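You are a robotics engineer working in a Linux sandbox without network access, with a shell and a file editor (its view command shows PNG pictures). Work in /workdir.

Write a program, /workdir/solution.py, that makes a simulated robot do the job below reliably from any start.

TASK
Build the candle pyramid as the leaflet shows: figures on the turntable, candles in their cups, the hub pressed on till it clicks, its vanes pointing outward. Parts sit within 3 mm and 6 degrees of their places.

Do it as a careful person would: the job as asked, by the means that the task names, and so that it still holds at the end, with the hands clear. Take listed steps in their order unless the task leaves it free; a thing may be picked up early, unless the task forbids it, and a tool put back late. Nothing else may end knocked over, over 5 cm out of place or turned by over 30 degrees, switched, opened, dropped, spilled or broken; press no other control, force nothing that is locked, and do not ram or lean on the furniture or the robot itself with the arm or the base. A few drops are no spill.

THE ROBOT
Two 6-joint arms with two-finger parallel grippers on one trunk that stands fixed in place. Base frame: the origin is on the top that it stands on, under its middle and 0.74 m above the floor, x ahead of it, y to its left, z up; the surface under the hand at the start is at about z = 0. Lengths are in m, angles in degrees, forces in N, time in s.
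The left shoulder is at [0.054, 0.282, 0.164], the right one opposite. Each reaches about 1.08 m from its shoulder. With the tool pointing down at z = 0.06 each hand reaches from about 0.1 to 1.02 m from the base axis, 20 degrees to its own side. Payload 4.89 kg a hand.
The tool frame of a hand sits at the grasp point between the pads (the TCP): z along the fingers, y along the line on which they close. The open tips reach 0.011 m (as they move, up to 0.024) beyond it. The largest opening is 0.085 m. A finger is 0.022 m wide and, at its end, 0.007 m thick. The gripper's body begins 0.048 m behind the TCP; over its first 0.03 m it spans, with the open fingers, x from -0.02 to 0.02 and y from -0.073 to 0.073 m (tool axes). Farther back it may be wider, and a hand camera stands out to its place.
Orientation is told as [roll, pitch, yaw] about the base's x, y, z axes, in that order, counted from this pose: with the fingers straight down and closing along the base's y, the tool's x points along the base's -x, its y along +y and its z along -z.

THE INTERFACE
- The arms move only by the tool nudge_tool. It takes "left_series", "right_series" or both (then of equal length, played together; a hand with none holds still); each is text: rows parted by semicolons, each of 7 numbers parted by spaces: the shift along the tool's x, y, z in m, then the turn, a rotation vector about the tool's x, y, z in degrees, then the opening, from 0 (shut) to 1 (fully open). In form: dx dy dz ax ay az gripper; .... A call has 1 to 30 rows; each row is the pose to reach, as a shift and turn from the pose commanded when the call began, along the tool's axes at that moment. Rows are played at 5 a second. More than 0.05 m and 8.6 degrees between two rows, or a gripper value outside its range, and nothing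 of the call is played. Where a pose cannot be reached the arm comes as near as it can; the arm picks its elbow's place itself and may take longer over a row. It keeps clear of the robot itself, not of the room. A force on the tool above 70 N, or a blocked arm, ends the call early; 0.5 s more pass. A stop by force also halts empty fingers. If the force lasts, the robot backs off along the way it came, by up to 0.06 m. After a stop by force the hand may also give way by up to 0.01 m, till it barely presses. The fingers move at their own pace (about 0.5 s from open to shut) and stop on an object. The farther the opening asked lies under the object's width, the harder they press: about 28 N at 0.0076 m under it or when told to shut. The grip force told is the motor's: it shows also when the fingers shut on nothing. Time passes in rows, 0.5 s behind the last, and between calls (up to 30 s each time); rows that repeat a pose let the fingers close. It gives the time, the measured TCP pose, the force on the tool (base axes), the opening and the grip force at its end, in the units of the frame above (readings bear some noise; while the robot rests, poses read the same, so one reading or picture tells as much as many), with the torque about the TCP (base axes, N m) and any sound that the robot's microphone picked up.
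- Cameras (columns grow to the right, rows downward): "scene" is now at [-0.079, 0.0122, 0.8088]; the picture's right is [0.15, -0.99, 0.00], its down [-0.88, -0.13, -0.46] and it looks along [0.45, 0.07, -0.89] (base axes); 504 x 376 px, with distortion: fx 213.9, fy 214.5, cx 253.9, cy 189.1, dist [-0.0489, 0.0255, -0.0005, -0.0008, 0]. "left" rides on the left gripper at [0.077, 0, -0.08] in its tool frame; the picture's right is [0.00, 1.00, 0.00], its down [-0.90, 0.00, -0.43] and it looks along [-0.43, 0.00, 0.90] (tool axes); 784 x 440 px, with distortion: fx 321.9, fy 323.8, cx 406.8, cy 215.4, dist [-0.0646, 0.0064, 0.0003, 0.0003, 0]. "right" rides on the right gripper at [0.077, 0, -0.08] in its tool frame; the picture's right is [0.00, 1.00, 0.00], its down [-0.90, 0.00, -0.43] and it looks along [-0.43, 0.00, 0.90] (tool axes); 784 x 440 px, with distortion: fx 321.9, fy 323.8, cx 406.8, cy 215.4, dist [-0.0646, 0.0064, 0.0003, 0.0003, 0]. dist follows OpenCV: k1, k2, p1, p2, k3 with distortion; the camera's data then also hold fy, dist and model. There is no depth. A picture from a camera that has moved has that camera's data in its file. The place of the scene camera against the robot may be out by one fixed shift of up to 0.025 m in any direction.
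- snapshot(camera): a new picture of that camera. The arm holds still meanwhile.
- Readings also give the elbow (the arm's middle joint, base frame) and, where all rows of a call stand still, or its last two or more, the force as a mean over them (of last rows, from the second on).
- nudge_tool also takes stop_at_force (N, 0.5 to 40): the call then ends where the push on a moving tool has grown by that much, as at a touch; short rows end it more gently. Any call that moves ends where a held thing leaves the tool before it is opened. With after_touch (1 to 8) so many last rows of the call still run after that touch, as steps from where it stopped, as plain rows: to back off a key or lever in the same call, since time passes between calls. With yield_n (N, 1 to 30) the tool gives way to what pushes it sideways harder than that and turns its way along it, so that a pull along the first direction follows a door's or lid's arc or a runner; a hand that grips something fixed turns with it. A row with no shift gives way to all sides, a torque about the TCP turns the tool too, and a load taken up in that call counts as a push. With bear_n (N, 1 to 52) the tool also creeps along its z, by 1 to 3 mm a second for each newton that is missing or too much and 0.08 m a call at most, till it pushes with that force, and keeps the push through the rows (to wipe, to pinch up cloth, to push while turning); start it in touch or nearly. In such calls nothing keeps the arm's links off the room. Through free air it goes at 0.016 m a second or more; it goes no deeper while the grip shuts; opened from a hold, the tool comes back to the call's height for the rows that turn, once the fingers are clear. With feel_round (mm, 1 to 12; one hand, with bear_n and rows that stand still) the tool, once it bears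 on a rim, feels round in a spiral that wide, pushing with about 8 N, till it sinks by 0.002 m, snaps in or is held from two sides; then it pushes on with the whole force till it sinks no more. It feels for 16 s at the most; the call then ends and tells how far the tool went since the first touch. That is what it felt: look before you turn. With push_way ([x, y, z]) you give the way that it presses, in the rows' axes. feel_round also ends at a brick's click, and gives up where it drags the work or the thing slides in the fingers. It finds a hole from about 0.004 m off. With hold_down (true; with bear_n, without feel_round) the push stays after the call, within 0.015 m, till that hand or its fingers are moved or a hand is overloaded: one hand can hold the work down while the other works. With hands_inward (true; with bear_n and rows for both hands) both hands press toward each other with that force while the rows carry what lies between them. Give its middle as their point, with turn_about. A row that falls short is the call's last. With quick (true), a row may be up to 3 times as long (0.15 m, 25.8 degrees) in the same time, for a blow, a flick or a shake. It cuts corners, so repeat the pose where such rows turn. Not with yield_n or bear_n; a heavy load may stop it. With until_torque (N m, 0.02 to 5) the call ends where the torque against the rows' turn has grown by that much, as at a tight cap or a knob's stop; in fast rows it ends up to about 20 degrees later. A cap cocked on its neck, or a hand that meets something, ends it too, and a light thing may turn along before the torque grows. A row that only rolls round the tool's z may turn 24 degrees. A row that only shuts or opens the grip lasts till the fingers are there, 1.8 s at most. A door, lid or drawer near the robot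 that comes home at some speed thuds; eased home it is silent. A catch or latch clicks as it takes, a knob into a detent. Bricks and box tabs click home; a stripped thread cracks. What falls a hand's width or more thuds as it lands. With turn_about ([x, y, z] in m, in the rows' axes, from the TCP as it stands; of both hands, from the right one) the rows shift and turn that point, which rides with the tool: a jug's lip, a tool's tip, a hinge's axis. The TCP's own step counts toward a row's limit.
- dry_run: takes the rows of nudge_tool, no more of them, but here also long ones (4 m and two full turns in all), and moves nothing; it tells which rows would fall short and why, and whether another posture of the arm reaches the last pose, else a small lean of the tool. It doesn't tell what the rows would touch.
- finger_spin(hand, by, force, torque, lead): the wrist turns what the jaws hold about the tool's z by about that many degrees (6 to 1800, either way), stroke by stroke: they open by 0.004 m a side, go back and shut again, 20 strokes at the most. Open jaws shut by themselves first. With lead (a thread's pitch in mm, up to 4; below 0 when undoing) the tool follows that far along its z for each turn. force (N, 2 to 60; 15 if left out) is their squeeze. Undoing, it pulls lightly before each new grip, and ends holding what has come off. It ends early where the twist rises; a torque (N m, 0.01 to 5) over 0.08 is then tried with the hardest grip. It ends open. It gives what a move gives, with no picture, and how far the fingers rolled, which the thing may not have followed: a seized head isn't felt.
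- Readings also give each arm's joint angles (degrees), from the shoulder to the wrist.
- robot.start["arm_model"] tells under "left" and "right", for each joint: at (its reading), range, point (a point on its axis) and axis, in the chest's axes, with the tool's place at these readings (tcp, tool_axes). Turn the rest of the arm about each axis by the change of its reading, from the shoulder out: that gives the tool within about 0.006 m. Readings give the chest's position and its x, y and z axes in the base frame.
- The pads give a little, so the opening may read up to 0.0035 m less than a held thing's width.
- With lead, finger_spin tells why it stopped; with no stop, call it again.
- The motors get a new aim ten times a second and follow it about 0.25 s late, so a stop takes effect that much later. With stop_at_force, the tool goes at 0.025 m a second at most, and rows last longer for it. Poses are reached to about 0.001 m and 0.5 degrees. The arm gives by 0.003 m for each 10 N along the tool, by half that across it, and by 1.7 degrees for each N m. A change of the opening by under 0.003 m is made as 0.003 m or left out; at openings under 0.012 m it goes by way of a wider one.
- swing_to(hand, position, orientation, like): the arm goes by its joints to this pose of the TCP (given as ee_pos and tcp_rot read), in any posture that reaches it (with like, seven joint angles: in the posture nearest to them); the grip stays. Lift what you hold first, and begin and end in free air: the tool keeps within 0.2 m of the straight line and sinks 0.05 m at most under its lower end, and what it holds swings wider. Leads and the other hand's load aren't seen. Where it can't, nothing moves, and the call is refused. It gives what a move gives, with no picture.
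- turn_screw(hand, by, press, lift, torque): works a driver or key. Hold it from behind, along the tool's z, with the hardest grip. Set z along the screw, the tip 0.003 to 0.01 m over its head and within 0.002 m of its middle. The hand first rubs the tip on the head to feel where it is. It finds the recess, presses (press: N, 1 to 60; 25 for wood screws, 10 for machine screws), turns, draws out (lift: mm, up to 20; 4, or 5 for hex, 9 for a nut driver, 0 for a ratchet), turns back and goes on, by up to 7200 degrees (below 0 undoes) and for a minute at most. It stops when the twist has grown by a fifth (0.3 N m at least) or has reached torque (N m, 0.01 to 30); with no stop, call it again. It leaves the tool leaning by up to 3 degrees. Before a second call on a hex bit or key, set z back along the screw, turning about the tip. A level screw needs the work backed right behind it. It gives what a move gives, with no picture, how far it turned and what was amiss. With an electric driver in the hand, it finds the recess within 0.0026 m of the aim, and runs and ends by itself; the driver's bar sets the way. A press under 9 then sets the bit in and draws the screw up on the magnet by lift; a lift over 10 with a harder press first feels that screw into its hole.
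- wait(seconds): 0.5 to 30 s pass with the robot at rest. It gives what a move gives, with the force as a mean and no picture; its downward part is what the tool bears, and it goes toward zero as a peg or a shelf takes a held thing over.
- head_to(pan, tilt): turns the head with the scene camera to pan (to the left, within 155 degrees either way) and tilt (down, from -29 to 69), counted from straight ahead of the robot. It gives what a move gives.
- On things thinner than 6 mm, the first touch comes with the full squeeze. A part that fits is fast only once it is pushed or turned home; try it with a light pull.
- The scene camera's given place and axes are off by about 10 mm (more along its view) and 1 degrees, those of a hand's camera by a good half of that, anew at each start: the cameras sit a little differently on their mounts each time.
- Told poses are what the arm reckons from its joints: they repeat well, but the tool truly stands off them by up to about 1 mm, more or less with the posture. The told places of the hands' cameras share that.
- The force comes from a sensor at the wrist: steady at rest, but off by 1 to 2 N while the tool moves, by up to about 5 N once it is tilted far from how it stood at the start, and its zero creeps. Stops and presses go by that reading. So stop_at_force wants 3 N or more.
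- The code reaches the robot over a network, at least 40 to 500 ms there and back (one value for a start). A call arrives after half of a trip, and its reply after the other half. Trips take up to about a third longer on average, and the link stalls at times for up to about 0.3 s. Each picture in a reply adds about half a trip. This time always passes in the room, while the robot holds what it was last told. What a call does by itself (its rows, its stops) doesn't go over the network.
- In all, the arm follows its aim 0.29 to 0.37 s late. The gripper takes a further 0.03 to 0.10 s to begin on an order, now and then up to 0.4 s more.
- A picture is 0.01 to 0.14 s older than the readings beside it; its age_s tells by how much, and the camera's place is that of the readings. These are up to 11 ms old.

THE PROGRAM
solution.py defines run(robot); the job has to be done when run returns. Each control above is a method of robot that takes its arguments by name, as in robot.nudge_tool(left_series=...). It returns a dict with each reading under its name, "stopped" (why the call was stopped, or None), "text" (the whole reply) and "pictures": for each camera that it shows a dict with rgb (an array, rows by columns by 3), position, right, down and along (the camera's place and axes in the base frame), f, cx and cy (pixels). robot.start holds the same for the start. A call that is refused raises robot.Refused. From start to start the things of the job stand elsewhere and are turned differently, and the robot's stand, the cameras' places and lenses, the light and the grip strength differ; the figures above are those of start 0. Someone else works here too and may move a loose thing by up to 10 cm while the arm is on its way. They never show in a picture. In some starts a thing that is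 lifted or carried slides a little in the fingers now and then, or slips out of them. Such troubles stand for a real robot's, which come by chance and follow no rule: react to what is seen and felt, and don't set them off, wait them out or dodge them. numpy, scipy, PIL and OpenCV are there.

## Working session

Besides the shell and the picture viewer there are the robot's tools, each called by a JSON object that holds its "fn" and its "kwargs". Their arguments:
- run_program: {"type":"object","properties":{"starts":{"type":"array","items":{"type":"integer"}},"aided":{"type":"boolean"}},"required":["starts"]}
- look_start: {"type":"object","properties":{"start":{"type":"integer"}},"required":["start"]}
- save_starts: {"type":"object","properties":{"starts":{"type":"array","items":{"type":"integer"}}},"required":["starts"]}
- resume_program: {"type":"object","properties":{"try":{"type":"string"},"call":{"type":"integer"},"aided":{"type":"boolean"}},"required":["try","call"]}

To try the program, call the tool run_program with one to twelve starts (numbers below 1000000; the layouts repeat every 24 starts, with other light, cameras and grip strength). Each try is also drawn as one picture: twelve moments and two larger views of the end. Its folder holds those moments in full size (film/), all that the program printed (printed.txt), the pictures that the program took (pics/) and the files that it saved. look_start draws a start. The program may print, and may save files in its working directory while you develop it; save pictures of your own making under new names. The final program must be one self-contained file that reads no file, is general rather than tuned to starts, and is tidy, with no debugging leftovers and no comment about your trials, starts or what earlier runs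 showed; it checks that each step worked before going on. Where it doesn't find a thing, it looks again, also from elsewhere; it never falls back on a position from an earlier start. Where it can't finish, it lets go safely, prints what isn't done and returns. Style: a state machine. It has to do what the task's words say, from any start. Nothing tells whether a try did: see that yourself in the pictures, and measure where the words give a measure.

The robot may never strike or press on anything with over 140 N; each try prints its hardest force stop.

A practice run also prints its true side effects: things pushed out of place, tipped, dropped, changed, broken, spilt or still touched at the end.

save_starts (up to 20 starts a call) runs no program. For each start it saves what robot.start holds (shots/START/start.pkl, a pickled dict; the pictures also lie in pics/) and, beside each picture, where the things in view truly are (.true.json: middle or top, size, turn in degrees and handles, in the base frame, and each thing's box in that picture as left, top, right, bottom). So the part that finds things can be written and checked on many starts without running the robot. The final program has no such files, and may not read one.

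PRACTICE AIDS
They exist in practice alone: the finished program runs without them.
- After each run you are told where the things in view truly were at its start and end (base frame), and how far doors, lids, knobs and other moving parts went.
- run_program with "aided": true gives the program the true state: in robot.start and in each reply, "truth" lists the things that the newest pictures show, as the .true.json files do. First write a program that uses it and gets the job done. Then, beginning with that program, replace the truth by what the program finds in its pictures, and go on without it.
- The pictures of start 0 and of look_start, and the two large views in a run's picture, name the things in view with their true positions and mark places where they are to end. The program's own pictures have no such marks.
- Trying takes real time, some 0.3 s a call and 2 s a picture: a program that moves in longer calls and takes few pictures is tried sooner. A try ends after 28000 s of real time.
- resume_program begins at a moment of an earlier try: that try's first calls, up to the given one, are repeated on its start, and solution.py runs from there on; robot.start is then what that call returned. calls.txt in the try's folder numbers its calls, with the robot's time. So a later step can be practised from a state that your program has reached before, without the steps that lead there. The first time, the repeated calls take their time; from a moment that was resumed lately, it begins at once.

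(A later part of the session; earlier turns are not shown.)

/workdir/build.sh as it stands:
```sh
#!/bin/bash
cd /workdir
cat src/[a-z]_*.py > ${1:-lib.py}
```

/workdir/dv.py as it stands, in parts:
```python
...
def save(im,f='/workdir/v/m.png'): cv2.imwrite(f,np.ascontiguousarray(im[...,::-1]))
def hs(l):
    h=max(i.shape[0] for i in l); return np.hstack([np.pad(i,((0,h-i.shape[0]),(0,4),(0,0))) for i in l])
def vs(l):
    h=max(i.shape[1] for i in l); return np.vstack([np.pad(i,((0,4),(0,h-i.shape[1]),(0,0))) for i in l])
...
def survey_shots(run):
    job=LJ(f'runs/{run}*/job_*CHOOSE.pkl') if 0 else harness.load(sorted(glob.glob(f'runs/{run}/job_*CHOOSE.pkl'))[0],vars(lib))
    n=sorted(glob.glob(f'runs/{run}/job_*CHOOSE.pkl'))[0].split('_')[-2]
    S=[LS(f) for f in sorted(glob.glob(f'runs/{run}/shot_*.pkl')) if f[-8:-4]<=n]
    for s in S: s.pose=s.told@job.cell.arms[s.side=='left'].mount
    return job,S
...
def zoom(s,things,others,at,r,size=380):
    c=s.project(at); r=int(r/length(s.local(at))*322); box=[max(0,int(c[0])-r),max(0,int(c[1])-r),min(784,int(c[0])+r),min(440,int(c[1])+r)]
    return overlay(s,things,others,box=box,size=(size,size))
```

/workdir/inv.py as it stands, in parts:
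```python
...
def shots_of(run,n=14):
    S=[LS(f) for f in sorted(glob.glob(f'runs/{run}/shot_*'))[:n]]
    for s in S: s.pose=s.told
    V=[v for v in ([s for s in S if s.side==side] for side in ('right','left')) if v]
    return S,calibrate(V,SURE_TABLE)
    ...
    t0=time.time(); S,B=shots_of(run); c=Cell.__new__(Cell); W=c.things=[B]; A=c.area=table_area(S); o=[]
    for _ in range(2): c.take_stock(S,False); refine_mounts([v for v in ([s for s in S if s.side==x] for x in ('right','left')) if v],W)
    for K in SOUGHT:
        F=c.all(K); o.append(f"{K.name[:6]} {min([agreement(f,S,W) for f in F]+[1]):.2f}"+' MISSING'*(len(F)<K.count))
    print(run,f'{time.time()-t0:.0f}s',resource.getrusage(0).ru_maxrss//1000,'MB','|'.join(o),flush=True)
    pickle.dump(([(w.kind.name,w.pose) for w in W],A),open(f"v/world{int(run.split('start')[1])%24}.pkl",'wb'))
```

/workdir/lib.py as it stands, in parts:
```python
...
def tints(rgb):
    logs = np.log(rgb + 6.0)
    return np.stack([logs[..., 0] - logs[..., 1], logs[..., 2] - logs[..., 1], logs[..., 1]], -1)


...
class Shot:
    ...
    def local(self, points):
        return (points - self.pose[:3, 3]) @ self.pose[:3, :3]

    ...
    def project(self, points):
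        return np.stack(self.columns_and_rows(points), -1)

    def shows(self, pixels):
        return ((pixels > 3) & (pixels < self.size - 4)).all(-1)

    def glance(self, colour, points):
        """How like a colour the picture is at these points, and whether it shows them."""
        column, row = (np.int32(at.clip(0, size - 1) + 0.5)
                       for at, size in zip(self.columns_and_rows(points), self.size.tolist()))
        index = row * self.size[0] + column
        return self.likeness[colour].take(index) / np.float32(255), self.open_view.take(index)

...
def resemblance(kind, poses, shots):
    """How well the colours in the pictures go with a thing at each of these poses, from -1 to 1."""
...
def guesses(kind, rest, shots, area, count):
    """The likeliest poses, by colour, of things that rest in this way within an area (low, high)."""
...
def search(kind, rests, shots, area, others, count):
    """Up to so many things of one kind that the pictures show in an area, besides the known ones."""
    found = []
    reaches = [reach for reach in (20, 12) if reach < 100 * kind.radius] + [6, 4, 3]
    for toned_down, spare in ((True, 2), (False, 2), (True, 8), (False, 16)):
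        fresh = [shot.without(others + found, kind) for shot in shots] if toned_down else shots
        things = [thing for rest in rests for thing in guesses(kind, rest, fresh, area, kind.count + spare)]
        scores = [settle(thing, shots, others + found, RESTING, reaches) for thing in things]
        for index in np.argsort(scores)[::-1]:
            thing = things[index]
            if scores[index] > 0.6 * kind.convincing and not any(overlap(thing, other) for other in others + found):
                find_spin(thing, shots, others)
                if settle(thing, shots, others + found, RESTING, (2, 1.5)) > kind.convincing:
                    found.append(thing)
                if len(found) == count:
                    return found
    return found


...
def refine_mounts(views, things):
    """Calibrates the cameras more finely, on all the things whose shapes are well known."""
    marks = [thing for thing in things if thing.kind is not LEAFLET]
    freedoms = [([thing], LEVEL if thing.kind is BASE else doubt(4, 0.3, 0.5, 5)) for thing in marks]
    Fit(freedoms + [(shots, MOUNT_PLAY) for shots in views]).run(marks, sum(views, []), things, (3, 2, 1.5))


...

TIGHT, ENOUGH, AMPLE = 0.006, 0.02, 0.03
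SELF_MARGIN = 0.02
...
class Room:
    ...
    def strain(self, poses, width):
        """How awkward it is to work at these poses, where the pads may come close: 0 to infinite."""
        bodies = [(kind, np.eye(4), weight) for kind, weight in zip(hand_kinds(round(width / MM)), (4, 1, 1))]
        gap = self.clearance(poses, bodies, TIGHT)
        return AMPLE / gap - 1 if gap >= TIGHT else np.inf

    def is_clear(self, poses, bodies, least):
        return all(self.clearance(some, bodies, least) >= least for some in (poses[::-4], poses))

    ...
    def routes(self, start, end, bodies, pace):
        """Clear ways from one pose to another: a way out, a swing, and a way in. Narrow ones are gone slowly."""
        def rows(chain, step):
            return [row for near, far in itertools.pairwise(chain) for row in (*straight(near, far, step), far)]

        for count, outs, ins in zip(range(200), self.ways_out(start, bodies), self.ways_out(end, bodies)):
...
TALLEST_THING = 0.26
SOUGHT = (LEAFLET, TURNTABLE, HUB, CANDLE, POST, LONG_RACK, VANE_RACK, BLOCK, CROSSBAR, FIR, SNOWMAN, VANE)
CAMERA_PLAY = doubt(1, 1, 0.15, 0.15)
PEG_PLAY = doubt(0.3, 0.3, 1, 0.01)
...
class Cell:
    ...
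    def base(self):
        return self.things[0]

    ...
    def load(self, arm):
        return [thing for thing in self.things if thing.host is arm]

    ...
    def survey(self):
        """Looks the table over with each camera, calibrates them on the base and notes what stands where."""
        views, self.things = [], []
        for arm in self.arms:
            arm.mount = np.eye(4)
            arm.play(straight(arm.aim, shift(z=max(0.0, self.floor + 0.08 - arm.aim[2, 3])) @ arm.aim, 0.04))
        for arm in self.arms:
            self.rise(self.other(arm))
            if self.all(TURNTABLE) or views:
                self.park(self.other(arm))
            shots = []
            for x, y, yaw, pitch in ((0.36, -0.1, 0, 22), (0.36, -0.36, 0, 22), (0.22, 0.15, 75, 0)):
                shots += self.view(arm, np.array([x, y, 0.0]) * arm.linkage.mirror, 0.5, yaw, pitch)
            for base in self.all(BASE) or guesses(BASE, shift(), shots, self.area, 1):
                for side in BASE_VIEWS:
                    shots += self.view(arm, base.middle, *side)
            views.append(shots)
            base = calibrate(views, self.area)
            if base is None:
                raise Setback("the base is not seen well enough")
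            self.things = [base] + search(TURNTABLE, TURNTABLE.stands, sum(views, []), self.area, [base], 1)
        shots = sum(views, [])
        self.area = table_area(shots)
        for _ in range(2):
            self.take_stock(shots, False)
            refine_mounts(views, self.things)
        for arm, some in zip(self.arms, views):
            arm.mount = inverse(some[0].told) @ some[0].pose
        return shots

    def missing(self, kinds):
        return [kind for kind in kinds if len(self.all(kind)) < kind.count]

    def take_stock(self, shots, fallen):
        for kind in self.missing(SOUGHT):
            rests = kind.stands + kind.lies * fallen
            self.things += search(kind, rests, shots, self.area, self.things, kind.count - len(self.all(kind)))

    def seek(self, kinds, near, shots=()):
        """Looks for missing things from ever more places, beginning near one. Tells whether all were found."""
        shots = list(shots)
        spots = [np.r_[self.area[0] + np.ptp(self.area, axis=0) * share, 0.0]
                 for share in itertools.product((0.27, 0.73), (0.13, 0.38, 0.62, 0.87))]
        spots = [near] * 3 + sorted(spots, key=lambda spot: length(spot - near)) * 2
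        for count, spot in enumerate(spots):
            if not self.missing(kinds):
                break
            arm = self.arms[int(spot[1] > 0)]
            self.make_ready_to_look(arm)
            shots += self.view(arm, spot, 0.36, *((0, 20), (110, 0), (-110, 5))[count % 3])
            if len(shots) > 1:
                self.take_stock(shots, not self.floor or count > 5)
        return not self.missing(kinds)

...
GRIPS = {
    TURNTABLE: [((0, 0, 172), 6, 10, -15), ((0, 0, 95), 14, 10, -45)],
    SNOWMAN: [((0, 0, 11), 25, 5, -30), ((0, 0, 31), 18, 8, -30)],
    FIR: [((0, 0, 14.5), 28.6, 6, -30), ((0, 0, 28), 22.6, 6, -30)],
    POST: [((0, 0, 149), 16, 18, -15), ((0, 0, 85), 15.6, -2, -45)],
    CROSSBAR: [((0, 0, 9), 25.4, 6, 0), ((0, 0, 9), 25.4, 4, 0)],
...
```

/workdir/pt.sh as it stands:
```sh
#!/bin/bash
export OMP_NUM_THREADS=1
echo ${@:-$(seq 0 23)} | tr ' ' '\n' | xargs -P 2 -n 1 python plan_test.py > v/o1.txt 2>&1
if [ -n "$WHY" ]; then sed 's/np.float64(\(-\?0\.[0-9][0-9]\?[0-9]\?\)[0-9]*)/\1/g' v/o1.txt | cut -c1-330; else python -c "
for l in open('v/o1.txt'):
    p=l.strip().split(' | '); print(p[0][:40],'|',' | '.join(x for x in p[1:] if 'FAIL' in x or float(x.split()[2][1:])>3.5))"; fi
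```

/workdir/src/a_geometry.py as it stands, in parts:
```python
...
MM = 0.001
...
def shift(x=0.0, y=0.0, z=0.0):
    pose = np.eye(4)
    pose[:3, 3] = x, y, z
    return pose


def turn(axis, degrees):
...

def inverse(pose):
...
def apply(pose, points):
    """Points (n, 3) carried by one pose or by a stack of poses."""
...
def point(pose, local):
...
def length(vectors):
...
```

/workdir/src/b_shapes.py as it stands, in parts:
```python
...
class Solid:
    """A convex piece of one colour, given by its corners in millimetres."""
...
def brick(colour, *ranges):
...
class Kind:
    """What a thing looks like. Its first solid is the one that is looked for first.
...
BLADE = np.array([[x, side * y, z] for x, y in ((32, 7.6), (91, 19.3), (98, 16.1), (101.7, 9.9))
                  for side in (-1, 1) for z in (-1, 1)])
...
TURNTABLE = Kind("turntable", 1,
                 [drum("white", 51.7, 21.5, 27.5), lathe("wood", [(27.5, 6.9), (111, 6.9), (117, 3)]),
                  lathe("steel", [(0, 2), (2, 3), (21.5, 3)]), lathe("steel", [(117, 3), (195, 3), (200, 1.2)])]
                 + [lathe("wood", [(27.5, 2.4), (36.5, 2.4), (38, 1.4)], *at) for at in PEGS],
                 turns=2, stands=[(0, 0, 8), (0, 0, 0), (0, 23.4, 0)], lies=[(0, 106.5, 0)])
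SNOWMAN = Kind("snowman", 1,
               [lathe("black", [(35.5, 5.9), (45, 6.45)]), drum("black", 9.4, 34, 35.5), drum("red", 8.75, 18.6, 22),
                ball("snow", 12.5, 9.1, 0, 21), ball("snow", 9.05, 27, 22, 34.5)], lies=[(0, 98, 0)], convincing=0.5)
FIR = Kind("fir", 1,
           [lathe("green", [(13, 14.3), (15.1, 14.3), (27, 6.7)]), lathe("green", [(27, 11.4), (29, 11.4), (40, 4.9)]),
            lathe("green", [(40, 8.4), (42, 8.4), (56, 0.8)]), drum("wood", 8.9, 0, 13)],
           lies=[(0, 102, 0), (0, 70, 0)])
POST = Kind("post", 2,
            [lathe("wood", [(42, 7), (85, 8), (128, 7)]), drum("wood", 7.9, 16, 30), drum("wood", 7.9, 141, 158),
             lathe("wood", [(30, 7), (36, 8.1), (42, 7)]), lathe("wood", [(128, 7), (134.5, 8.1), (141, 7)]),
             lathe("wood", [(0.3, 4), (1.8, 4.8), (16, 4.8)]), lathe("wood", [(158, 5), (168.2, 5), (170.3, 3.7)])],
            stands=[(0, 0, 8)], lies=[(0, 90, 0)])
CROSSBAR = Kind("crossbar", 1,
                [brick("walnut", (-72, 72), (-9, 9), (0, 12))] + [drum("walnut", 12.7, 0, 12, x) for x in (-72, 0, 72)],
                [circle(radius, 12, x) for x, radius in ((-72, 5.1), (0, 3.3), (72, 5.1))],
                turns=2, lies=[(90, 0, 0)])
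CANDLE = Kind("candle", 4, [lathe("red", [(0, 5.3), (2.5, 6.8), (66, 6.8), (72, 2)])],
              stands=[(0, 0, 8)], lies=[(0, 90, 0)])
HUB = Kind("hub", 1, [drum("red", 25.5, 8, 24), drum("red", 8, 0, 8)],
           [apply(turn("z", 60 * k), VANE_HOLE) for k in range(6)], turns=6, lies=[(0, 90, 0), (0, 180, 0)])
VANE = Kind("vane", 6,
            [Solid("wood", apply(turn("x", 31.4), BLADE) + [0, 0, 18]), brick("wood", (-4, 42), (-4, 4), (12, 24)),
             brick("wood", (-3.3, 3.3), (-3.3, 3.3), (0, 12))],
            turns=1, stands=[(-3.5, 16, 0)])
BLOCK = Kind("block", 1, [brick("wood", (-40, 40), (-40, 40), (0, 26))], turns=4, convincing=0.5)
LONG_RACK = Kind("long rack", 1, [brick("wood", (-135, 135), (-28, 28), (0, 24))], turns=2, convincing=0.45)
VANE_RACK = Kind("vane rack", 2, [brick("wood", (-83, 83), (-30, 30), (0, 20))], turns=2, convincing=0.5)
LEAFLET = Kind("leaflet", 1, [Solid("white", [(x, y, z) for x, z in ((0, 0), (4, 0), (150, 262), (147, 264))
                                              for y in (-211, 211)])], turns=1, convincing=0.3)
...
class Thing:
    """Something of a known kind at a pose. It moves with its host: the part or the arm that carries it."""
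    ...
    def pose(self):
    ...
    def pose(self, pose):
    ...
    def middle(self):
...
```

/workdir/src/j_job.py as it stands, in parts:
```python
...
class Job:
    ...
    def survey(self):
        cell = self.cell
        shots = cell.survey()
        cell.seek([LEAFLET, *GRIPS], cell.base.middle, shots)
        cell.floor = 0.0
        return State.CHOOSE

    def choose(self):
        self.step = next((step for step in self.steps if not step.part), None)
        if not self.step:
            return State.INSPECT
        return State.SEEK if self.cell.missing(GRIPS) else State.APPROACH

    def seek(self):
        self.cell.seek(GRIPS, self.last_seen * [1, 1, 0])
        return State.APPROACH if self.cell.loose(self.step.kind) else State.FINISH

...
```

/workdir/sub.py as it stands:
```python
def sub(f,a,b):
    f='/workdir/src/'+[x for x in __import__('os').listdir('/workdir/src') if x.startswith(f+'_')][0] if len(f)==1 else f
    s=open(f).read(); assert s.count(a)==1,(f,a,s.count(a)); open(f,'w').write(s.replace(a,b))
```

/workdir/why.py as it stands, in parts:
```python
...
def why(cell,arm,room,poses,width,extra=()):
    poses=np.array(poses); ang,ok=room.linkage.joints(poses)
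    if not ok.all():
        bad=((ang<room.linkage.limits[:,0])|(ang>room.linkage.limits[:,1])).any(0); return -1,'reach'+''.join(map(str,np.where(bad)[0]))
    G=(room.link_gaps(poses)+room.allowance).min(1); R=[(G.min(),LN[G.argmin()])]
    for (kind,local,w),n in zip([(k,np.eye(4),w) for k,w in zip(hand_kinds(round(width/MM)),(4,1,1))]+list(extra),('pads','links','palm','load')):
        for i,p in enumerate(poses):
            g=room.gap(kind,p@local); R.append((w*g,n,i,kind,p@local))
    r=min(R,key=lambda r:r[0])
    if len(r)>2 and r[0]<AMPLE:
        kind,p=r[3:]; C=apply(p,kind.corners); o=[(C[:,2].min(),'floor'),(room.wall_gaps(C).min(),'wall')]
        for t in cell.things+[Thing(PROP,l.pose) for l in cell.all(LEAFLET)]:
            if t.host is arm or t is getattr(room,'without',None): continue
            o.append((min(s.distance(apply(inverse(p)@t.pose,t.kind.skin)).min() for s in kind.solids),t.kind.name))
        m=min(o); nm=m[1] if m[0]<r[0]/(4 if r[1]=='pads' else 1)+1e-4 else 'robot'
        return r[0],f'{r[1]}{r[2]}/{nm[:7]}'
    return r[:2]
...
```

View /workdir/v/m.png

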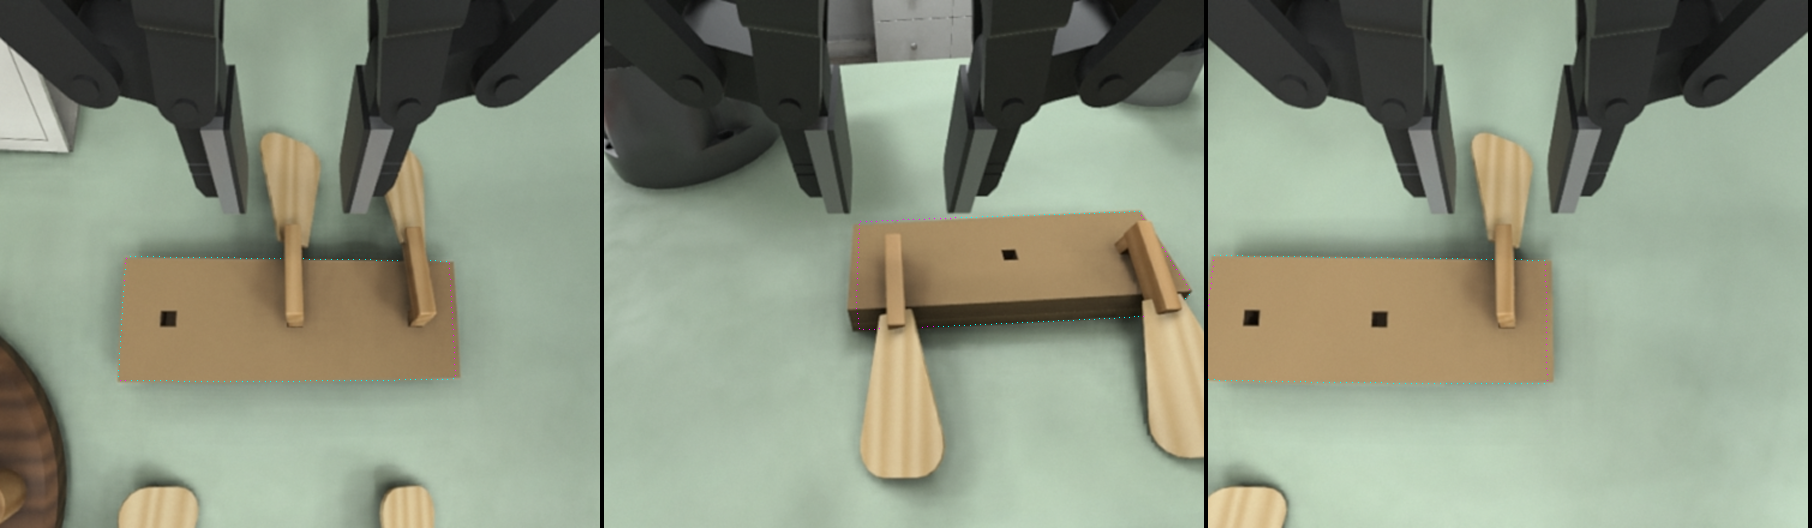

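```bash
cd /workdir && export OMP_NUM_THREADS=1 && python - <<'E'
from sub import sub
sub('b','''LONG_RACK = Kind("long rack", 1, [brick("wood", (-135, 135), (-28, 28), (0, 24))], turns=2, convincing=0.45)
VANE_RACK = Kind("vane rack", 2, [brick("wood", (-83, 83), (-30, 30), (0, 20))], turns=2, convincing=0.5)
''','''LONG_RACK = Kind("long rack", 6, [brick("wood", (-23.5, 23.5), (-28, 28), (0, 24))], turns=2)
VANE_RACK = Kind("vane rack", 6, [brick("wood", (-31.5, 31.5), (-30, 30), (0, 20))], turns=2)
''')
sub('g','''SOUGHT = (LEAFLET, TURNTABLE, HUB, CANDLE, POST, LONG_RACK, VANE_RACK, BLOCK, CROSSBAR, FIR, SNOWMAN, VANE)
''','''PARTS = (TURNTABLE, HUB, CANDLE, POST, VANE, CROSSBAR, FIR, SNOWMAN)
HOLDERS = {LONG_RACK: (CANDLE, POST), VANE_RACK: (VANE,), BLOCK: (TURNTABLE,)}
''')
sub('g','''            self.take_stock(shots, False)
            refine_mounts(views, self.things)
        for arm, some in zip(self.arms, views):
            arm.mount = inverse(some[0].told) @ some[0].pose
        return shots
''','''            self.take_stock((LEAFLET, *PARTS), shots, False)
            refine_mounts(views, self.things)
        for arm, some in zip(self.arms, views):
            arm.mount = inverse(some[0].told) @ some[0].pose
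        self.seek((LEAFLET, *PARTS), self.base.middle, shots)
        self.note_holders()
        self.take_stock([BLOCK], shots, False)
        self.floor = 0.0

    def note_holders(self):
        """A length of rack lies under each part that stands off the table, in line with the next such part."""
        for holder, kinds in HOLDERS.items():
            places = [thing.pose[:2, 3] for thing in self.things if thing.kind in kinds and thing.pose[2, 3] > 0.004]
            for place in places:
                x, y = sorted(places - place, key=length)[:2][-1]
                self.things.append(Thing(holder, shift(*place) @ turn("z", np.degrees(np.arctan2(y, x)))))
''')
sub('g','''    def take_stock(self, shots, fallen):
        for kind in self.missing(SOUGHT):''','''    def take_stock(self, kinds, shots, fallen):
        for kind in self.missing(kinds):''')
sub('g','self.take_stock(shots, not self.floor or count > 5)','self.take_stock(kinds, shots, not self.floor or count > 5)')
sub('j','''        cell = self.cell
        shots = cell.survey()
        cell.seek([LEAFLET, *GRIPS], cell.base.middle, shots)
        cell.floor = 0.0
''','''        self.cell.survey()
''')
sub('j','missing(GRIPS)','missing(PARTS)'); sub('j','seek(GRIPS','seek(PARTS')
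sub('f','TIGHT, ENOUGH, AMPLE = 0.006, 0.02, 0.03','BARE, TIGHT, ENOUGH, AMPLE = 0.002, 0.006, 0.02, 0.03')
sub('f','(4, 1, 1))]','(6, 2, 2))]')
sub('f','where the pads may come close','where the hand may come closer than the arm')
sub('f','''        def rows(chain, step):
            return''','''        def rows(chain, step):
            step = step if self.is_clear(chain, bodies, ENOUGH) else 0.01
            return''')
s=open('src/j_job.py').read().replace('TIGHT','BARE'); open('src/j_job.py','w').write(s)
s=open('why.py').read().replace('(4,1,1)','(6,2,2)').replace("(4 if r[1]=='pads' else 1)","{'pads':6,'load':1}.get(r[1],2)"); open('why.py','w').write(s)
sub('inv.py','c.take_stock(S,False)','c.take_stock((LEAFLET,*PARTS),S,False)')
sub('inv.py','    for K in SOUGHT:','    c.note_holders(); c.take_stock([BLOCK],S,False)\n    for K in (LEAFLET,*PARTS,BLOCK):')
sub('inv.py','''    pickle.dump(''','''    if not c.missing((LEAFLET,*PARTS)): pickle.dump(''')
E
./build.sh; (ls runs | grep '^02[012]' | xargs -P 2 -n 1 python inv.py > v/o2.txt 2>&1; echo done >> v/o2.txt) & sleep 570; cat v/o2.txt
```

```text
020_start27 38s 245 MB leafle 0.82|turnta 0.91|hub 0.88|candle 0.89|post 0.87|vane 0.82 MISSING|crossb 0.90|fir 0.82|snowma 0.70|block 0.24
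020_start25 42s 240 MB leafle 0.88|turnta 0.90|hub 0.97|candle 0.88|post 0.90|vane 0.86 MISSING|crossb 0.89|fir 0.87|snowma 0.75|block 0.95
020_start29 42s 246 MB leafle 0.87|turnta 0.87|hub 0.98|candle 0.92|post 0.86|vane 0.85 MISSING|crossb 0.95|fir 0.89|snowma 0.75|block 0.95
020_start30 45s 234 MB leafle 0.84|turnta 0.88|hub 0.96|candle 0.89|post 0.83|vane 0.82 MISSING|crossb 0.94|fir 0.86|snowma 0.68|block 0.94
020_start31 37s 232 MB leafle 0.83|turnta 0.87|hub 0.95|candle 0.86|post 0.81|vane 0.84 MISSING|crossb 0.88|fir 0.83|snowma 0.74|block 0.91
020_start32 39s 240 MB leafle 0.80|turnta 0.84|hub 0.95|candle 0.78|post 0.76|vane 0.79 MISSING|crossb 0.82|fir 0.79|snowma 0.65|block 0.87
020_start33 39s 229 MB leafle 0.87|turnta 0.90|hub 0.95|candle 0.89|post 0.88|vane 0.63 MISSING|crossb 0.92|fir 0.84|snowma 0.74|block 0.94
020_start34 46s 238 MB leafle 0.87|turnta 0.88|hub 0.95|candle 0.88|post 0.82|vane 0.83 MISSING|crossb 0.95|fir 0.91|snowma 0.73|block 0.98
020_start35 46s 234 MB leafle 0.87|turnta 0.90|hub 0.96|candle 0.86|post 0.78|vane 0.89 MISSING|crossb 0.83|fir 0.85|snowma 0.74|block 0.90
021_start24 36s 239 MB leafle 0.89|turnta 0.85|hub 0.93|candle 0.84|post 0.76|vane 0.80 MISSING|crossb 0.94|fir 0.81|snowma 0.62|block 0.50
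021_start26 46s 229 MB leafle 0.85|turnta 0.90|hub 0.96|candle 0.87|post 0.81|vane 0.86 MISSING|crossb 0.94|fir 0.82|snowma 0.69|block 0.91
021_start28 46s 242 MB leafle 0.82|turnta 0.84|hub 0.94|candle 0.90|post 0.82|vane 0.85 MISSING|crossb 0.90|fir 0.87|snowma 0.72|block 0.90
021_start37 37s 212 MB leafle 0.83|turnta 0.72|hub 0.92|candle 0.89|post 0.78|vane 0.85 MISSING|crossb 0.85|fir 0.86|snowma 0.74|block 0.91
021_start36 45s 250 MB leafle 0.89|turnta 0.90|hub 0.93|candle 0.85|post 0.83|vane 0.81 MISSING|crossb 0.87|fir 0.82|snowma 0.64|block 0.05
021_start38 43s 252 MB leafle 0.88|turnta 0.91|hub 0.96|candle 0.90|post 0.83|vane 0.84 MISSING|crossb 0.97|fir 0.84|snowma 0.68|block 0.92
021_start39 44s 251 MB leafle 0.84|turnta 0.90|hub 0.96|candle 0.85|post 0.87|vane 0.81|crossb 0.85|fir 0.78|snowma 0.70|block 0.11
021_start40 43s 237 MB leafle 0.80|turnta 0.90|hub 0.92|candle 0.88|post 0.77|vane 0.88 MISSING|crossb 0.92|fir 0.89|snowma 0.66|block 0.90
022_start41 43s 248 MB leafle 0.88|turnta 0.86|hub 0.96|candle 0.88|post 0.90|vane 0.86 MISSING|crossb 0.95|fir 0.85|snowma 0.75|block 0.97
022_start42 42s 248 MB leafle 0.87|turnta 0.87|hub 0.94|candle 0.88|post 0.80|vane 0.85 MISSING|crossb 0.95|fir 0.86|snowma 0.72|block 0.93
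022_start43 42s 247 MB leafle 0.86|turnta 0.86|hub 0.93|candle 0.83|post 0.84|vane 0.80 MISSING|crossb 0.94|fir 0.82|snowma 0.67|block 0.92
022_start44 41s 237 MB leafle 0.79|turnta 0.87|hub 0.96|candle 0.92|post 0.85|vane 0.83 MISSING|crossb 0.93|fir 0.89|snowma 0.73|block 0.94
022_start45 42s 235 MB leafle 0.88|turnta 0.86|hub 0.96|candle 0.88|post 0.88|vane 0.83 MISSING|crossb 0.89|fir 0.85|snowma 0.72|block 0.96
022_start46 42s 237 MB leafle 0.88|turnta 0.93|hub 0.93|candle 0.87|post 0.87|vane 0.80 MISSING|crossb 0.95|fir 0.85|snowma 0.73|block 0.09
022_start47 40s 253 MB leafle 0.80|turnta 0.77|hub 0.94|candle 0.91|post 0.82|vane 0.87 MISSING|crossb 0.91|fir 0.82|snowma 0.78|block 0.95
done
```

```bash
cd /workdir && export OMP_NUM_THREADS=1 && cat > t8.py <<'E'
from inv import *
for run in sys.argv[1:]:
    S,B=shots_of(run); W,A=pickle.load(open(f"v/world{int(run[-2:])%24}.pkl",'rb'))
    kind=VANE; rest=kind.stands[0]; key=kind.solids[0]; middle=point(rest,key.middle); width=min(cv2.minAreaRect(apply(rest,key.corners)[:,:2].astype(np.float32))[1]); step=np.clip(width/5,.003,.012)
    grid=np.stack(np.meshgrid(*map(np.arange,*A,(step,step)),middle[2]),-1,dtype=np.float32)[:,:,0]
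    like,shown=np.array([s.glance(key.colour,grid) for s in S]).swapaxes(0,1); raw=(like*shown).sum(0)/(shown.sum(0)+.2)
    ev=cv2.blur(raw,(int(.5*width/step)|1,)*2).ravel(); ev2=ev-.7*cv2.blur(raw,(int(2*width/step)|1,)*2).ravel()
    T=[p for n,p in W if n=='vane']; idx=[length(grid.reshape(-1,3)-point(p,key.middle)).argmin() for p in T]
    print(run,(ev>.35).sum(),[(round(float(ev[i]),2),int((ev>ev[i]).sum()),int((ev2>ev2[i]).sum())) for i in idx],np.round(resemblance(kind,np.array(T),S),2))
    print([(round(1e3*min(length(g.pose[:3,3]-p[:3,3]) for p in T)),round(float(resemblance(kind,g.pose[None],S)[0]),2)) for g in guesses(kind,rest,S,A,14)])
E
python t8.py 020_start27 021_start24 022_start41 022_start47
```

```text
020_start27 1594 [(0.67, 567, 151), (0.56, 755, 411), (0.65, 599, 172), (0.44, 1225, 711), (0.55, 768, 392), (0.45, 1151, 676)] [0.4  0.24 0.27 0.18 0.27 0.19]
[(393, 0.55), (426, 0.53), (27, 0.53), (75, 0.5), (525, 0.5), (27, 0.52), (73, 0.48), (484, 0.5), (33, 0.44), (12, 0.44), (27, 0.47), (45, 0.42), (83, 0.42), (5, 0.46)]
021_start24 1554 [(0.76, 478, 16), (0.67, 615, 149), (0.66, 628, 200), (0.55, 797, 456), (0.52, 837, 532), (0.52, 829, 495)] [0.37 0.32 0.37 0.21 0.23 0.21]
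[(75, 0.54), (365, 0.47), (28, 0.5), (417, 0.44), (13, 0.42), (497, 0.46), (27, 0.47), (23, 0.44), (469, 0.46), (76, 0.43), (46, 0.4), (61, 0.41), (43, 0.39), (31, 0.45)]
022_start41 1771 [(0.74, 568, 94), (0.63, 760, 248), (0.53, 1072, 547), (0.69, 652, 279), (0.55, 953, 594), (0.6, 826, 458)] [0.45 0.34 0.3  0.39 0.32 0.29]
[(422, 0.55), (13, 0.5), (467, 0.52), (24, 0.52), (514, 0.54), (556, 0.51), (98, 0.54), (73, 0.48), (20, 0.47), (9, 0.49), (20, 0.47), (98, 0.49), (34, 0.42), (7, 0.43)]
022_start47 1717 [(0.79, 502, 19), (0.7, 647, 104), (0.64, 740, 256), (0.61, 789, 278), (0.63, 756, 242), (0.56, 867, 406)] [0.45 0.3  0.36 0.31 0.32 0.24]
[(25, 0.49), (23, 0.51), (11, 0.49), (383, 0.51), (23, 0.49), (467, 0.48), (21, 0.47), (77, 0.48), (97, 0.5), (508, 0.45), (25, 0.46), (97, 0.48), (419, 0.49), (8, 0.46)]
```

```bash
cd /workdir && export OMP_NUM_THREADS=1 && cat > t8.py <<'E'
from inv import *
R={}
for run in sys.argv[1:]:
    job,S=survey_shots(run); W,A=pickle.load(open(f"v/world{int(run[-2:])%24}.pkl",'rb')); o=[]
    for nm,kn,P in (('blade','vane',[(60,0,18),(75,0,18),(88,0,18)]),('stem','vane',[(10,0,24),(25,0,24)]),('vrack','vane rack',[(31,0,20),(-31,0,20)]),('block','block',[(20,20,26),(-20,-20,26)]),('post','post',[(0,0,60),(0,0,120)]),('cross','crossbar',[(35,0,12),(-35,0,12)])):
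        X=[apply(p,np.array(P)*MM) for n,p in W if n==kn]
        if not X: continue
        X=np.concatenate(X); C=[]
        for s in S[:14]:
            u=s.project(X); k=s.shows(u)&(s.glance('wood',X)[1]>0)&(s.local(X)[:,2]>0); u=np.rint(u[k]).astype(int)
            C.append(tints(cv2.GaussianBlur(s.rgb.astype(np.float32),(0,0),.7)[u[:,1],u[:,0]])-job.cell.arms[s.side=='left'].table)
        C=np.concatenate(C); R.setdefault(nm,[]).append(C); o.append(f'{nm} {np.round(np.median(C,0),2)}')
    print(run[-2:],*o)
for k,v in R.items(): print(k,np.round(np.percentile(np.concatenate(v),(10,30,50,70,90),axis=0).T,2).tolist())
E
python t8.py 021_start24 021_start26 021_start28 021_start36 021_start40 022_start41 022_start42 022_start45 022_start47 | sed 's/\(\.[0-9][0-9][0-9]\)[0-9]*/\1/g'
```

```text
24 blade [ 0.24 -0.16  0.14] stem [ 0.31 -0.21 -0.01] vrack [ 0.3  -0.18 -0.18] post [ 0.35 -0.29 -0.45] cross [ 0.32 -0.05 -0.5 ]
26 blade [ 0.24 -0.15  0.1 ] stem [ 0.3  -0.21 -0.01] vrack [ 0.29 -0.18 -0.17] block [ 0.28 -0.18 -0.27] post [ 0.35 -0.28 -0.46] cross [ 0.33 -0.08 -0.6 ]
28 blade [ 0.24 -0.16  0.04] stem [ 0.32 -0.21 -0.06] vrack [ 0.3  -0.18 -0.26] block [ 0.3  -0.17 -0.3 ] post [ 0.35 -0.28 -0.45] cross [ 0.34 -0.09 -0.56]
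36 blade [ 0.24 -0.16  0.15] stem [ 0.3  -0.21 -0.  ] vrack [ 0.3  -0.19 -0.22] post [ 0.35 -0.28 -0.43] cross [ 0.3  -0.04 -0.44]
40 blade [ 0.24 -0.16  0.05] stem [ 0.31 -0.2  -0.02] vrack [ 0.3  -0.18 -0.24] block [ 0.3  -0.18 -0.3 ] post [ 0.36 -0.29 -0.51] cross [ 0.34 -0.08 -0.65]
41 blade [ 0.24 -0.17  0.11] stem [ 0.31 -0.2   0.03] vrack [ 0.3  -0.19 -0.22] block [ 0.3  -0.18 -0.17] post [ 0.35 -0.29 -0.41] cross [ 0.34 -0.08 -0.61]
42 blade [ 0.24 -0.15  0.11] stem [ 0.31 -0.21 -0.04] vrack [ 0.3  -0.18 -0.25] block [ 0.3  -0.18 -0.24] post [ 0.35 -0.27 -0.45] cross [ 0.33 -0.08 -0.54]
45 blade [ 0.24 -0.15  0.09] stem [ 0.31 -0.2  -0.06] vrack [ 0.3  -0.17 -0.21] block [ 0.29 -0.19 -0.21] post [ 0.35 -0.29 -0.46] cross [ 0.34 -0.07 -0.66]
47 blade [ 0.24 -0.17  0.06] stem [ 0.31 -0.21  0.03] vrack [ 0.3  -0.18 -0.22] block [ 0.3  -0.18 -0.39] post [ 0.35 -0.28 -0.5 ] cross [ 0.32 -0.06 -0.55]
blade [[0.22, 0.23, 0.24, 0.25, 0.25], [-0.18, -0.17, -0.16, -0.15, -0.13], [-0.05, 0.04, 0.09, 0.15, 0.2]]
stem [[0.28, 0.3, 0.31, 0.32, 0.33], [-0.24, -0.22, -0.21, -0.19, -0.17], [-0.2, -0.08, -0.02, 0.04, 0.11]]
vrack [[0.28, 0.29, 0.3, 0.3, 0.31], [-0.2, -0.19, -0.18, -0.17, -0.16], [-0.38, -0.27, -0.22, -0.16, -0.09]]
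post [[0.33, 0.34, 0.35, 0.36, 0.37], [-0.31, -0.3, -0.28, -0.27, -0.24], [-0.64, -0.53, -0.45, -0.38, -0.27]]
cross [[0.28, 0.32, 0.33, 0.34, 0.35], [-0.1, -0.09, -0.07, -0.06, -0.03], [-0.69, -0.63, -0.58, -0.51, -0.44]]
block [[0.27, 0.29, 0.3, 0.3, 0.31], [-0.19, -0.19, -0.18, -0.18, -0.14], [-0.7, -0.33, -0.25, -0.2, -0.13]]
```

```bash
cd /workdir && export OMP_NUM_THREADS=1 && python - <<'E'
from sub import sub
sub('c','''    "walnut":''','''    "pale wood": ((0.235, -0.155, 0.0), (0.055, 0.08, 0.8)),
    "walnut":''')
sub('b','''[Solid("wood", apply(turn("x", 31.4), BLADE) + [0, 0, 18]), brick("wood", (-4, 42), (-4, 4), (12, 24)),
             brick(''','''[Solid("pale wood", apply(turn("x", 31.4), BLADE) + [0, 0, 18]),
             brick("wood", (-4, 42), (-4, 4), (12, 24)), brick(''')
E
./build.sh; ls runs | grep '^02[012]' | timeout 575 xargs -P 2 -n 1 python inv.py > v/o2.txt 2>&1;  sed 's/leafle.*post/post/' v/o2.txt; grep -c MISS v/o2.txt
```

```text
020_start27 18s 263 MB post 0.86|vane 0.80|crossb 0.91|fir 0.82|snowma 0.69|block 0.24
020_start25 18s 257 MB post 0.90|vane 0.83|crossb 0.89|fir 0.87|snowma 0.75|block 0.95
020_start29 18s 264 MB post 0.86|vane 0.65|crossb 0.95|fir 0.89|snowma 0.75|block 0.95
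020_start30 30s 250 MB post 0.83|vane 0.80 MISSING|crossb 0.94|fir 0.86|snowma 0.68|block 0.94
020_start31 25s 241 MB post 0.81|vane 0.82 MISSING|crossb 0.88|fir 0.84|snowma 0.74|block 0.91
020_start32 25s 254 MB post 0.76|vane 0.80|crossb 0.85|fir 0.77|snowma 0.63|block 0.85
020_start33 18s 252 MB post 0.87|vane 0.83|crossb 0.93|fir 0.83|snowma 0.74|block 0.93
020_start34 24s 262 MB post 0.82|vane 0.81|crossb 0.95|fir 0.91|snowma 0.73|block 0.98
020_start35 25s 260 MB post 0.78|vane 0.81|crossb 0.86|fir 0.83|snowma 0.72|block 0.89
021_start24 25s 256 MB post 0.76|vane 0.79 MISSING|crossb 0.94|fir 0.81|snowma 0.61|block 0.50
021_start26 24s 258 MB post 0.81|vane 0.81|crossb 0.94|fir 0.82|snowma 0.70|block 0.90
021_start28 24s 257 MB post 0.82|vane 0.82|crossb 0.91|fir 0.86|snowma 0.72|block 0.89
021_start36 31s 255 MB post 0.83|vane 0.80 MISSING|crossb 0.87|fir 0.81|snowma 0.63|block 0.05
021_start37 19s 223 MB post 0.77|vane 0.74|crossb 0.87|fir 0.86|snowma 0.74|block 0.91
021_start38 17s 257 MB post 0.83|vane 0.80|crossb 0.97|fir 0.84|snowma 0.69|block 0.92
021_start39 18s 259 MB post 0.87|vane 0.82|crossb 0.85|fir 0.78|snowma 0.70|block 0.10
021_start40 18s 260 MB post 0.77|vane 0.81|crossb 0.92|fir 0.89|snowma 0.66|block 0.90
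022_start41 29s 254 MB post 0.90|vane 0.85 MISSING|crossb 0.95|fir 0.85|snowma 0.75|block 0.97
022_start42 29s 254 MB post 0.80|vane 0.80 MISSING|crossb 0.95|fir 0.86|snowma 0.72|block 0.92
022_start43 19s 265 MB post 0.84|vane 0.78|crossb 0.94|fir 0.82|snowma 0.67|block 0.91
022_start44 19s 259 MB post 0.84|vane 0.79|crossb 0.93|fir 0.88|snowma 0.73|block 0.94
022_start45 18s 256 MB post 0.88|vane 0.81|crossb 0.90|fir 0.85|snowma 0.72|block 0.96
022_start46 17s 259 MB post 0.87|vane 0.79|crossb 0.95|fir 0.85|snowma 0.73|block 0.09
022_start47 19s 266 MB post 0.82|vane 0.84|crossb 0.91|fir 0.82|snowma 0.78|block 0.95
6
```

```bash
cd /workdir && export OMP_NUM_THREADS=1 && cat > t8.py <<'E'
from inv import *
I=[]
for run in sys.argv[1:]:
    S,B=shots_of(run); W,A=pickle.load(open(f"v/world{int(run[-2:])%24}.pkl",'rb'))
    kind=VANE; rest=kind.stands[0]; key=kind.solids[0]; middle=point(rest,key.middle); width=min(cv2.minAreaRect(apply(rest,key.corners)[:,:2].astype(np.float32))[1]); step=np.clip(width/5,.003,.012)
    grid=np.stack(np.meshgrid(*map(np.arange,*A,(step,step)),middle[2]),-1,dtype=np.float32)[:,:,0]
    like,shown=np.array([s.glance(key.colour,grid) for s in S]).swapaxes(0,1); raw=(like*shown).sum(0)/(shown.sum(0)+.2)
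    ev=cv2.blur(raw,(int(.5*width/step)|1,)*2).ravel()
    T=[p for n,p in W if n=='vane']; idx=[length(grid.reshape(-1,3)-point(p,key.middle)).argmin() for p in T]
    print(run,(ev>.35).sum(),[(round(float(ev[i]),2),int((ev>ev[i]).sum())) for i in idx],np.round(resemblance(kind,np.array(T),S),2))
    print([(round(1e3*min(length(g.pose[:3,3]-p[:3,3]) for p in T)),round(float(resemblance(kind,g.pose[None],S)[0]),2)) for g in guesses(kind,rest,S,A,10)])
    p=T[int(np.argmin(ev[idx]))]; m=point(p,key.middle); I.append(hs([zoom(s,[],[],m,.06,130) for s in S if s.glance('wood',m[None])[1][0]]))
save(vs(I))
E
python t8.py 020_start30 020_start31 021_start24 022_start41 022_start42
```

```text
020_start30 144 [(0.73, 16), (0.76, 12), (0.79, 5), (0.71, 20), (0.77, 10), (0.55, 61)] [0.4  0.36 0.24 0.42 0.37 0.35]
[(8, 0.49), (5, 0.47), (3, 0.51), (5, 0.43), (11, 0.46), (9, 0.41), (340, 0.29), (334, 0.28), (410, 0.23), (411, 0.23)]
020_start31 156 [(0.82, 8), (0.7, 27), (0.69, 30), (0.85, 6), (0.65, 39), (0.68, 33)] [0.49 0.37 0.36 0.42 0.34 0.42]
[(14, 0.56), (10, 0.52), (12, 0.52), (5, 0.47), (5, 0.47), (12, 0.39), (46, 0.29), (49, 0.16), (20, 0.19), (31, 0.13)]
021_start24 148 [(0.69, 23), (0.85, 1), (0.77, 9), (0.73, 18), (0.78, 7), (0.62, 44)] [0.36 0.39 0.44 0.36 0.41 0.36]
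[(2, 0.48), (5, 0.49), (3, 0.45), (12, 0.43), (6, 0.44), (13, 0.46), (33, 0.3), (44, 0.29), (19, 0.14), (24, 0.08)]
022_start41 210 [(0.71, 52), (0.73, 46), (0.63, 77), (0.88, 4), (0.72, 48), (0.86, 6)] [0.49 0.45 0.43 0.55 0.48 0.47]
[(9, 0.58), (7, 0.54), (10, 0.55), (6, 0.57), (6, 0.55), (12, 0.56), (33, 0.28), (302, 0.25), (27, 0.3), (33, 0.15)]
022_start42 177 [(0.78, 12), (0.78, 14), (0.69, 32), (0.58, 59), (0.89, 2), (0.76, 18)] [0.42 0.42 0.36 0.42 0.47 0.36]
[(4, 0.56), (6, 0.53), (12, 0.54), (12, 0.46), (7, 0.45), (11, 0.42), (27, 0.36), (23, 0.38), (22, 0.3), (27, 0.23)]
```

View /workdir/v/m.png

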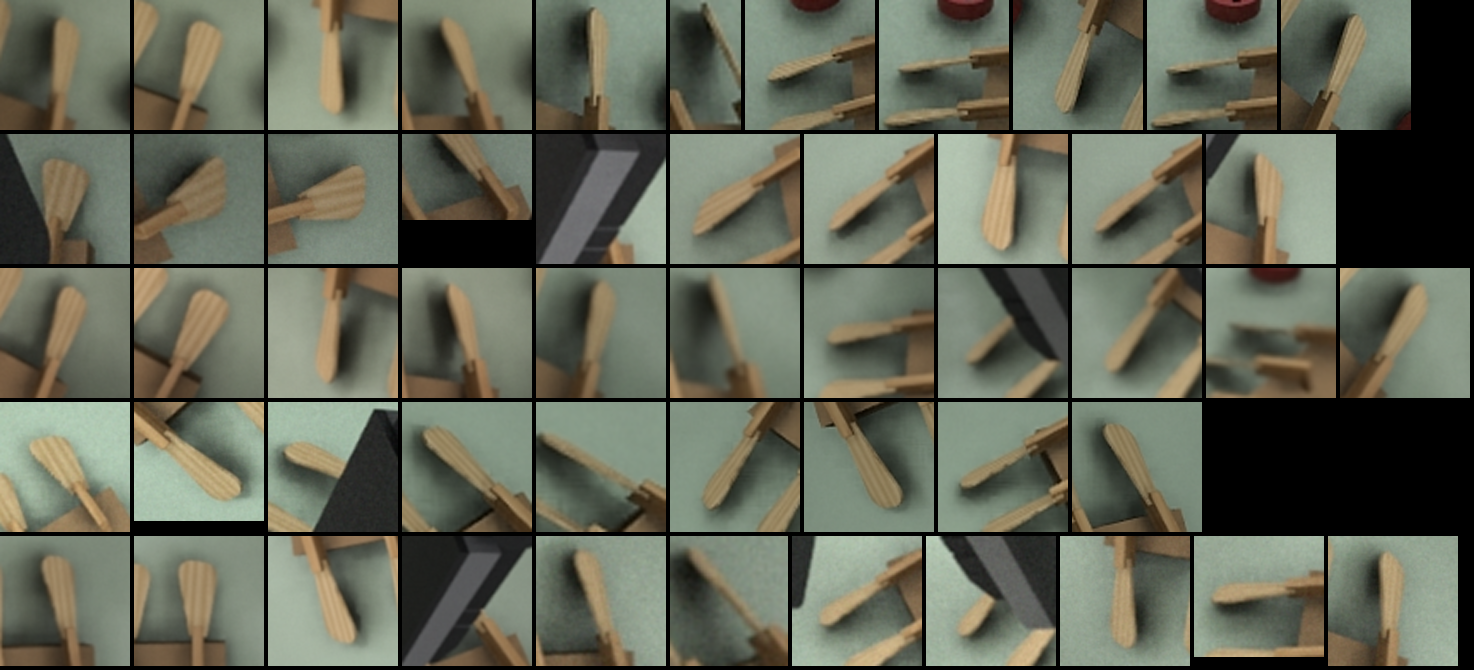

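```bash
cd /workdir && export OMP_NUM_THREADS=1 && python - <<'E'
from sub import sub
sub('c','for points, sign in ((inside, 1.0), (beside, -0.7)):','for points, sign in ((inside, 1.0), (beside, -0.7))[:1 + (solid.colour == kind.solids[0].colour)]:')
sub('c','''"""For each colour, points of a thing that show it (weights over 0) and points beside them that do not."""''','''"""For each colour, points of a thing that show it (weights over 0); for the first, also points that do not."""''')
E
./build.sh; python t8.py 020_start31 | tail -1; ls runs | grep '^02[012]' | timeout 560 xargs -P 2 -n 1 python inv.py > v/o2.txt 2>&1;  sed 's/leafle 0...//; s/|hub.*post/|post/' v/o2.txt; grep -c MISS v/o2.txt
```

```text
[(7, 0.86), (11, 0.82), (11, 0.76), (5, 0.71), (11, 0.72), (9, 0.67), (13, 0.5), (30, 0.41), (30, 0.34), (357, 0.3)]
020_start25 18s 258 MB |turnta 0.90|post 0.90|vane 0.83|crossb 0.89|fir 0.87|snowma 0.74|block 0.95
020_start27 21s 263 MB |turnta 0.90|post 0.86|vane 0.80|crossb 0.90|fir 0.82|snowma 0.69|block 0.24
020_start29 19s 256 MB |turnta 0.87|post 0.86|vane 0.84|crossb 0.95|fir 0.89|snowma 0.75|block 0.95
020_start30 22s 254 MB |turnta 0.88|post 0.82|vane 0.78|crossb 0.94|fir 0.86|snowma 0.67|block 0.93
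020_start31 17s 245 MB |turnta 0.87|post 0.81|vane 0.81|crossb 0.88|fir 0.83|snowma 0.75|block 0.91
020_start32 27s 254 MB |turnta 0.83|post 0.76|vane 0.80|crossb 0.84|fir 0.77|snowma 0.65|block 0.85
020_start33 17s 252 MB |turnta 0.90|post 0.87|vane 0.83|crossb 0.93|fir 0.83|snowma 0.74|block 0.93
020_start34 24s 255 MB |turnta 0.88|post 0.82|vane 0.81|crossb 0.95|fir 0.91|snowma 0.73|block 0.98
020_start35 25s 261 MB |turnta 0.90|post 0.78|vane 0.81|crossb 0.86|fir 0.83|snowma 0.73|block 0.89
021_start24 19s 262 MB |turnta 0.85|post 0.75|vane 0.79|crossb 0.94|fir 0.81|snowma 0.59|block 0.50
021_start26 24s 258 MB |turnta 0.90|post 0.82|vane 0.81|crossb 0.94|fir 0.82|snowma 0.70|block 0.90
021_start28 23s 265 MB |turnta 0.84|post 0.82|vane 0.82|crossb 0.91|fir 0.87|snowma 0.71|block 0.89
021_start36 20s 262 MB |turnta 0.90|post 0.83|vane 0.80|crossb 0.87|fir 0.80|snowma 0.63|block 0.05
021_start37 16s 223 MB |turnta 0.72|post 0.78|vane 0.74|crossb 0.87|fir 0.86|snowma 0.73|block 0.91
021_start38 17s 257 MB |turnta 0.90|post 0.82|vane 0.80|crossb 0.97|fir 0.84|snowma 0.69|block 0.92
021_start39 19s 259 MB |turnta 0.90|post 0.86|vane 0.82|crossb 0.85|fir 0.78|snowma 0.70|block 0.11
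021_start40 16s 259 MB |turnta 0.90|post 0.77|vane 0.82|crossb 0.93|fir 0.89|snowma 0.67|block 0.90
022_start41 17s 260 MB |turnta 0.86|post 0.90|vane 0.84|crossb 0.95|fir 0.85|snowma 0.76|block 0.97
022_start42 17s 258 MB |turnta 0.87|post 0.80|vane 0.80|crossb 0.95|fir 0.86|snowma 0.72|block 0.93
022_start44 15s 259 MB |turnta 0.87|post 0.85|vane 0.80|crossb 0.93|fir 0.88|snowma 0.73|block 0.94
022_start43 17s 257 MB |turnta 0.86|post 0.84|vane 0.77|crossb 0.94|fir 0.82|snowma 0.66|block 0.92
022_start45 15s 256 MB |turnta 0.86|post 0.86|vane 0.81|crossb 0.89|fir 0.86|snowma 0.72|block 0.96
022_start46 16s 259 MB |turnta 0.93|post 0.87|vane 0.79|crossb 0.95|fir 0.85|snowma 0.73|block 0.09
022_start47 15s 266 MB |turnta 0.77|post 0.82|vane 0.85|crossb 0.91|fir 0.82|snowma 0.78|block 0.95
0
```

```bash
cd /workdir && export OMP_NUM_THREADS=1 && python - <<'E'
from sub import sub
sub('c','for reach in (20, 12) if reach < 100 * kind.radius]','for reach in (20, 13, 9) if reach < 170 * kind.radius]')
sub('top.py',"COL={","COL={'pale wood':(230,200,140),")
E
./build.sh; timeout 570 ./pt.sh 23 7 18 4 5 0; grep '^23' v/o1.txt
```

```text
7 57s turn l c2.7 z182 l45 y-139 w23/94/ | vane FAIL there is no way to take the vane 2s
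23 63s turn l c0.3 z186 l-15 y17 w23/268 | 
18 44s turn l c0.1 z186 l-15 y3 w23/267/ | 
4 55s turn l c2.4 z179 l-60 y127 w23/248 | vane r c6.5 z41 l7 y97 w27/263/62 2+1s | vane r c7.7 z38 l30 y-23 w27/83/62 2+1s
5 39s turn l c0.2 z186 l-15 y13 w23/272/ | 
0 39s turn l c0.1 z186 l-15 y175 w23/95/ | 
23 63s turn l c0.3 z186 l-15 y17 w23/268/61 1+1s | snow l c2.2 z26 l-38 y17 w23/223/61 7+14s | fir l c0.7 z30 l-30 y-178 w27/118/62 2+1s | post l c0.2 z155 l-15 y152 w23/238/61 1+1s | post l c0.3 z155 l-15 y137 w23/88/61 1+1s | cros r c0.4 z27 l0 y-88 w27/88/62 1+10s | cand l c0.1 z59 l-30 y-178 w27/58/62 1+2s | cand l c0.1 z59 l-30 y2 w27/298/62 1+1s | cand l c0.4 z59 l-30 y167 w27/103/62 2+2s | cand l c0.1 z59 l-30 y2 w23/238/61 1+1s | hub r c0.1 z28 l-15 y-178 w27/238/62 1+1s | vane r c2.6 z38 l0 y-88 w27/103/62 2+1s | vane r c1.1 z38 l7 y92 w27/88/62 1+2s | vane r c0.9 z38 l7 y-28 w27/73/62 1+1s | vane r c0.7 z38 l7 y152 w27/253/62 0+1s | vane r c0.8 z38 l7 y32 w23/43/61 0+1s | vane r c1.0 z38 l7 y-148 w27/238/62 1+1s
```

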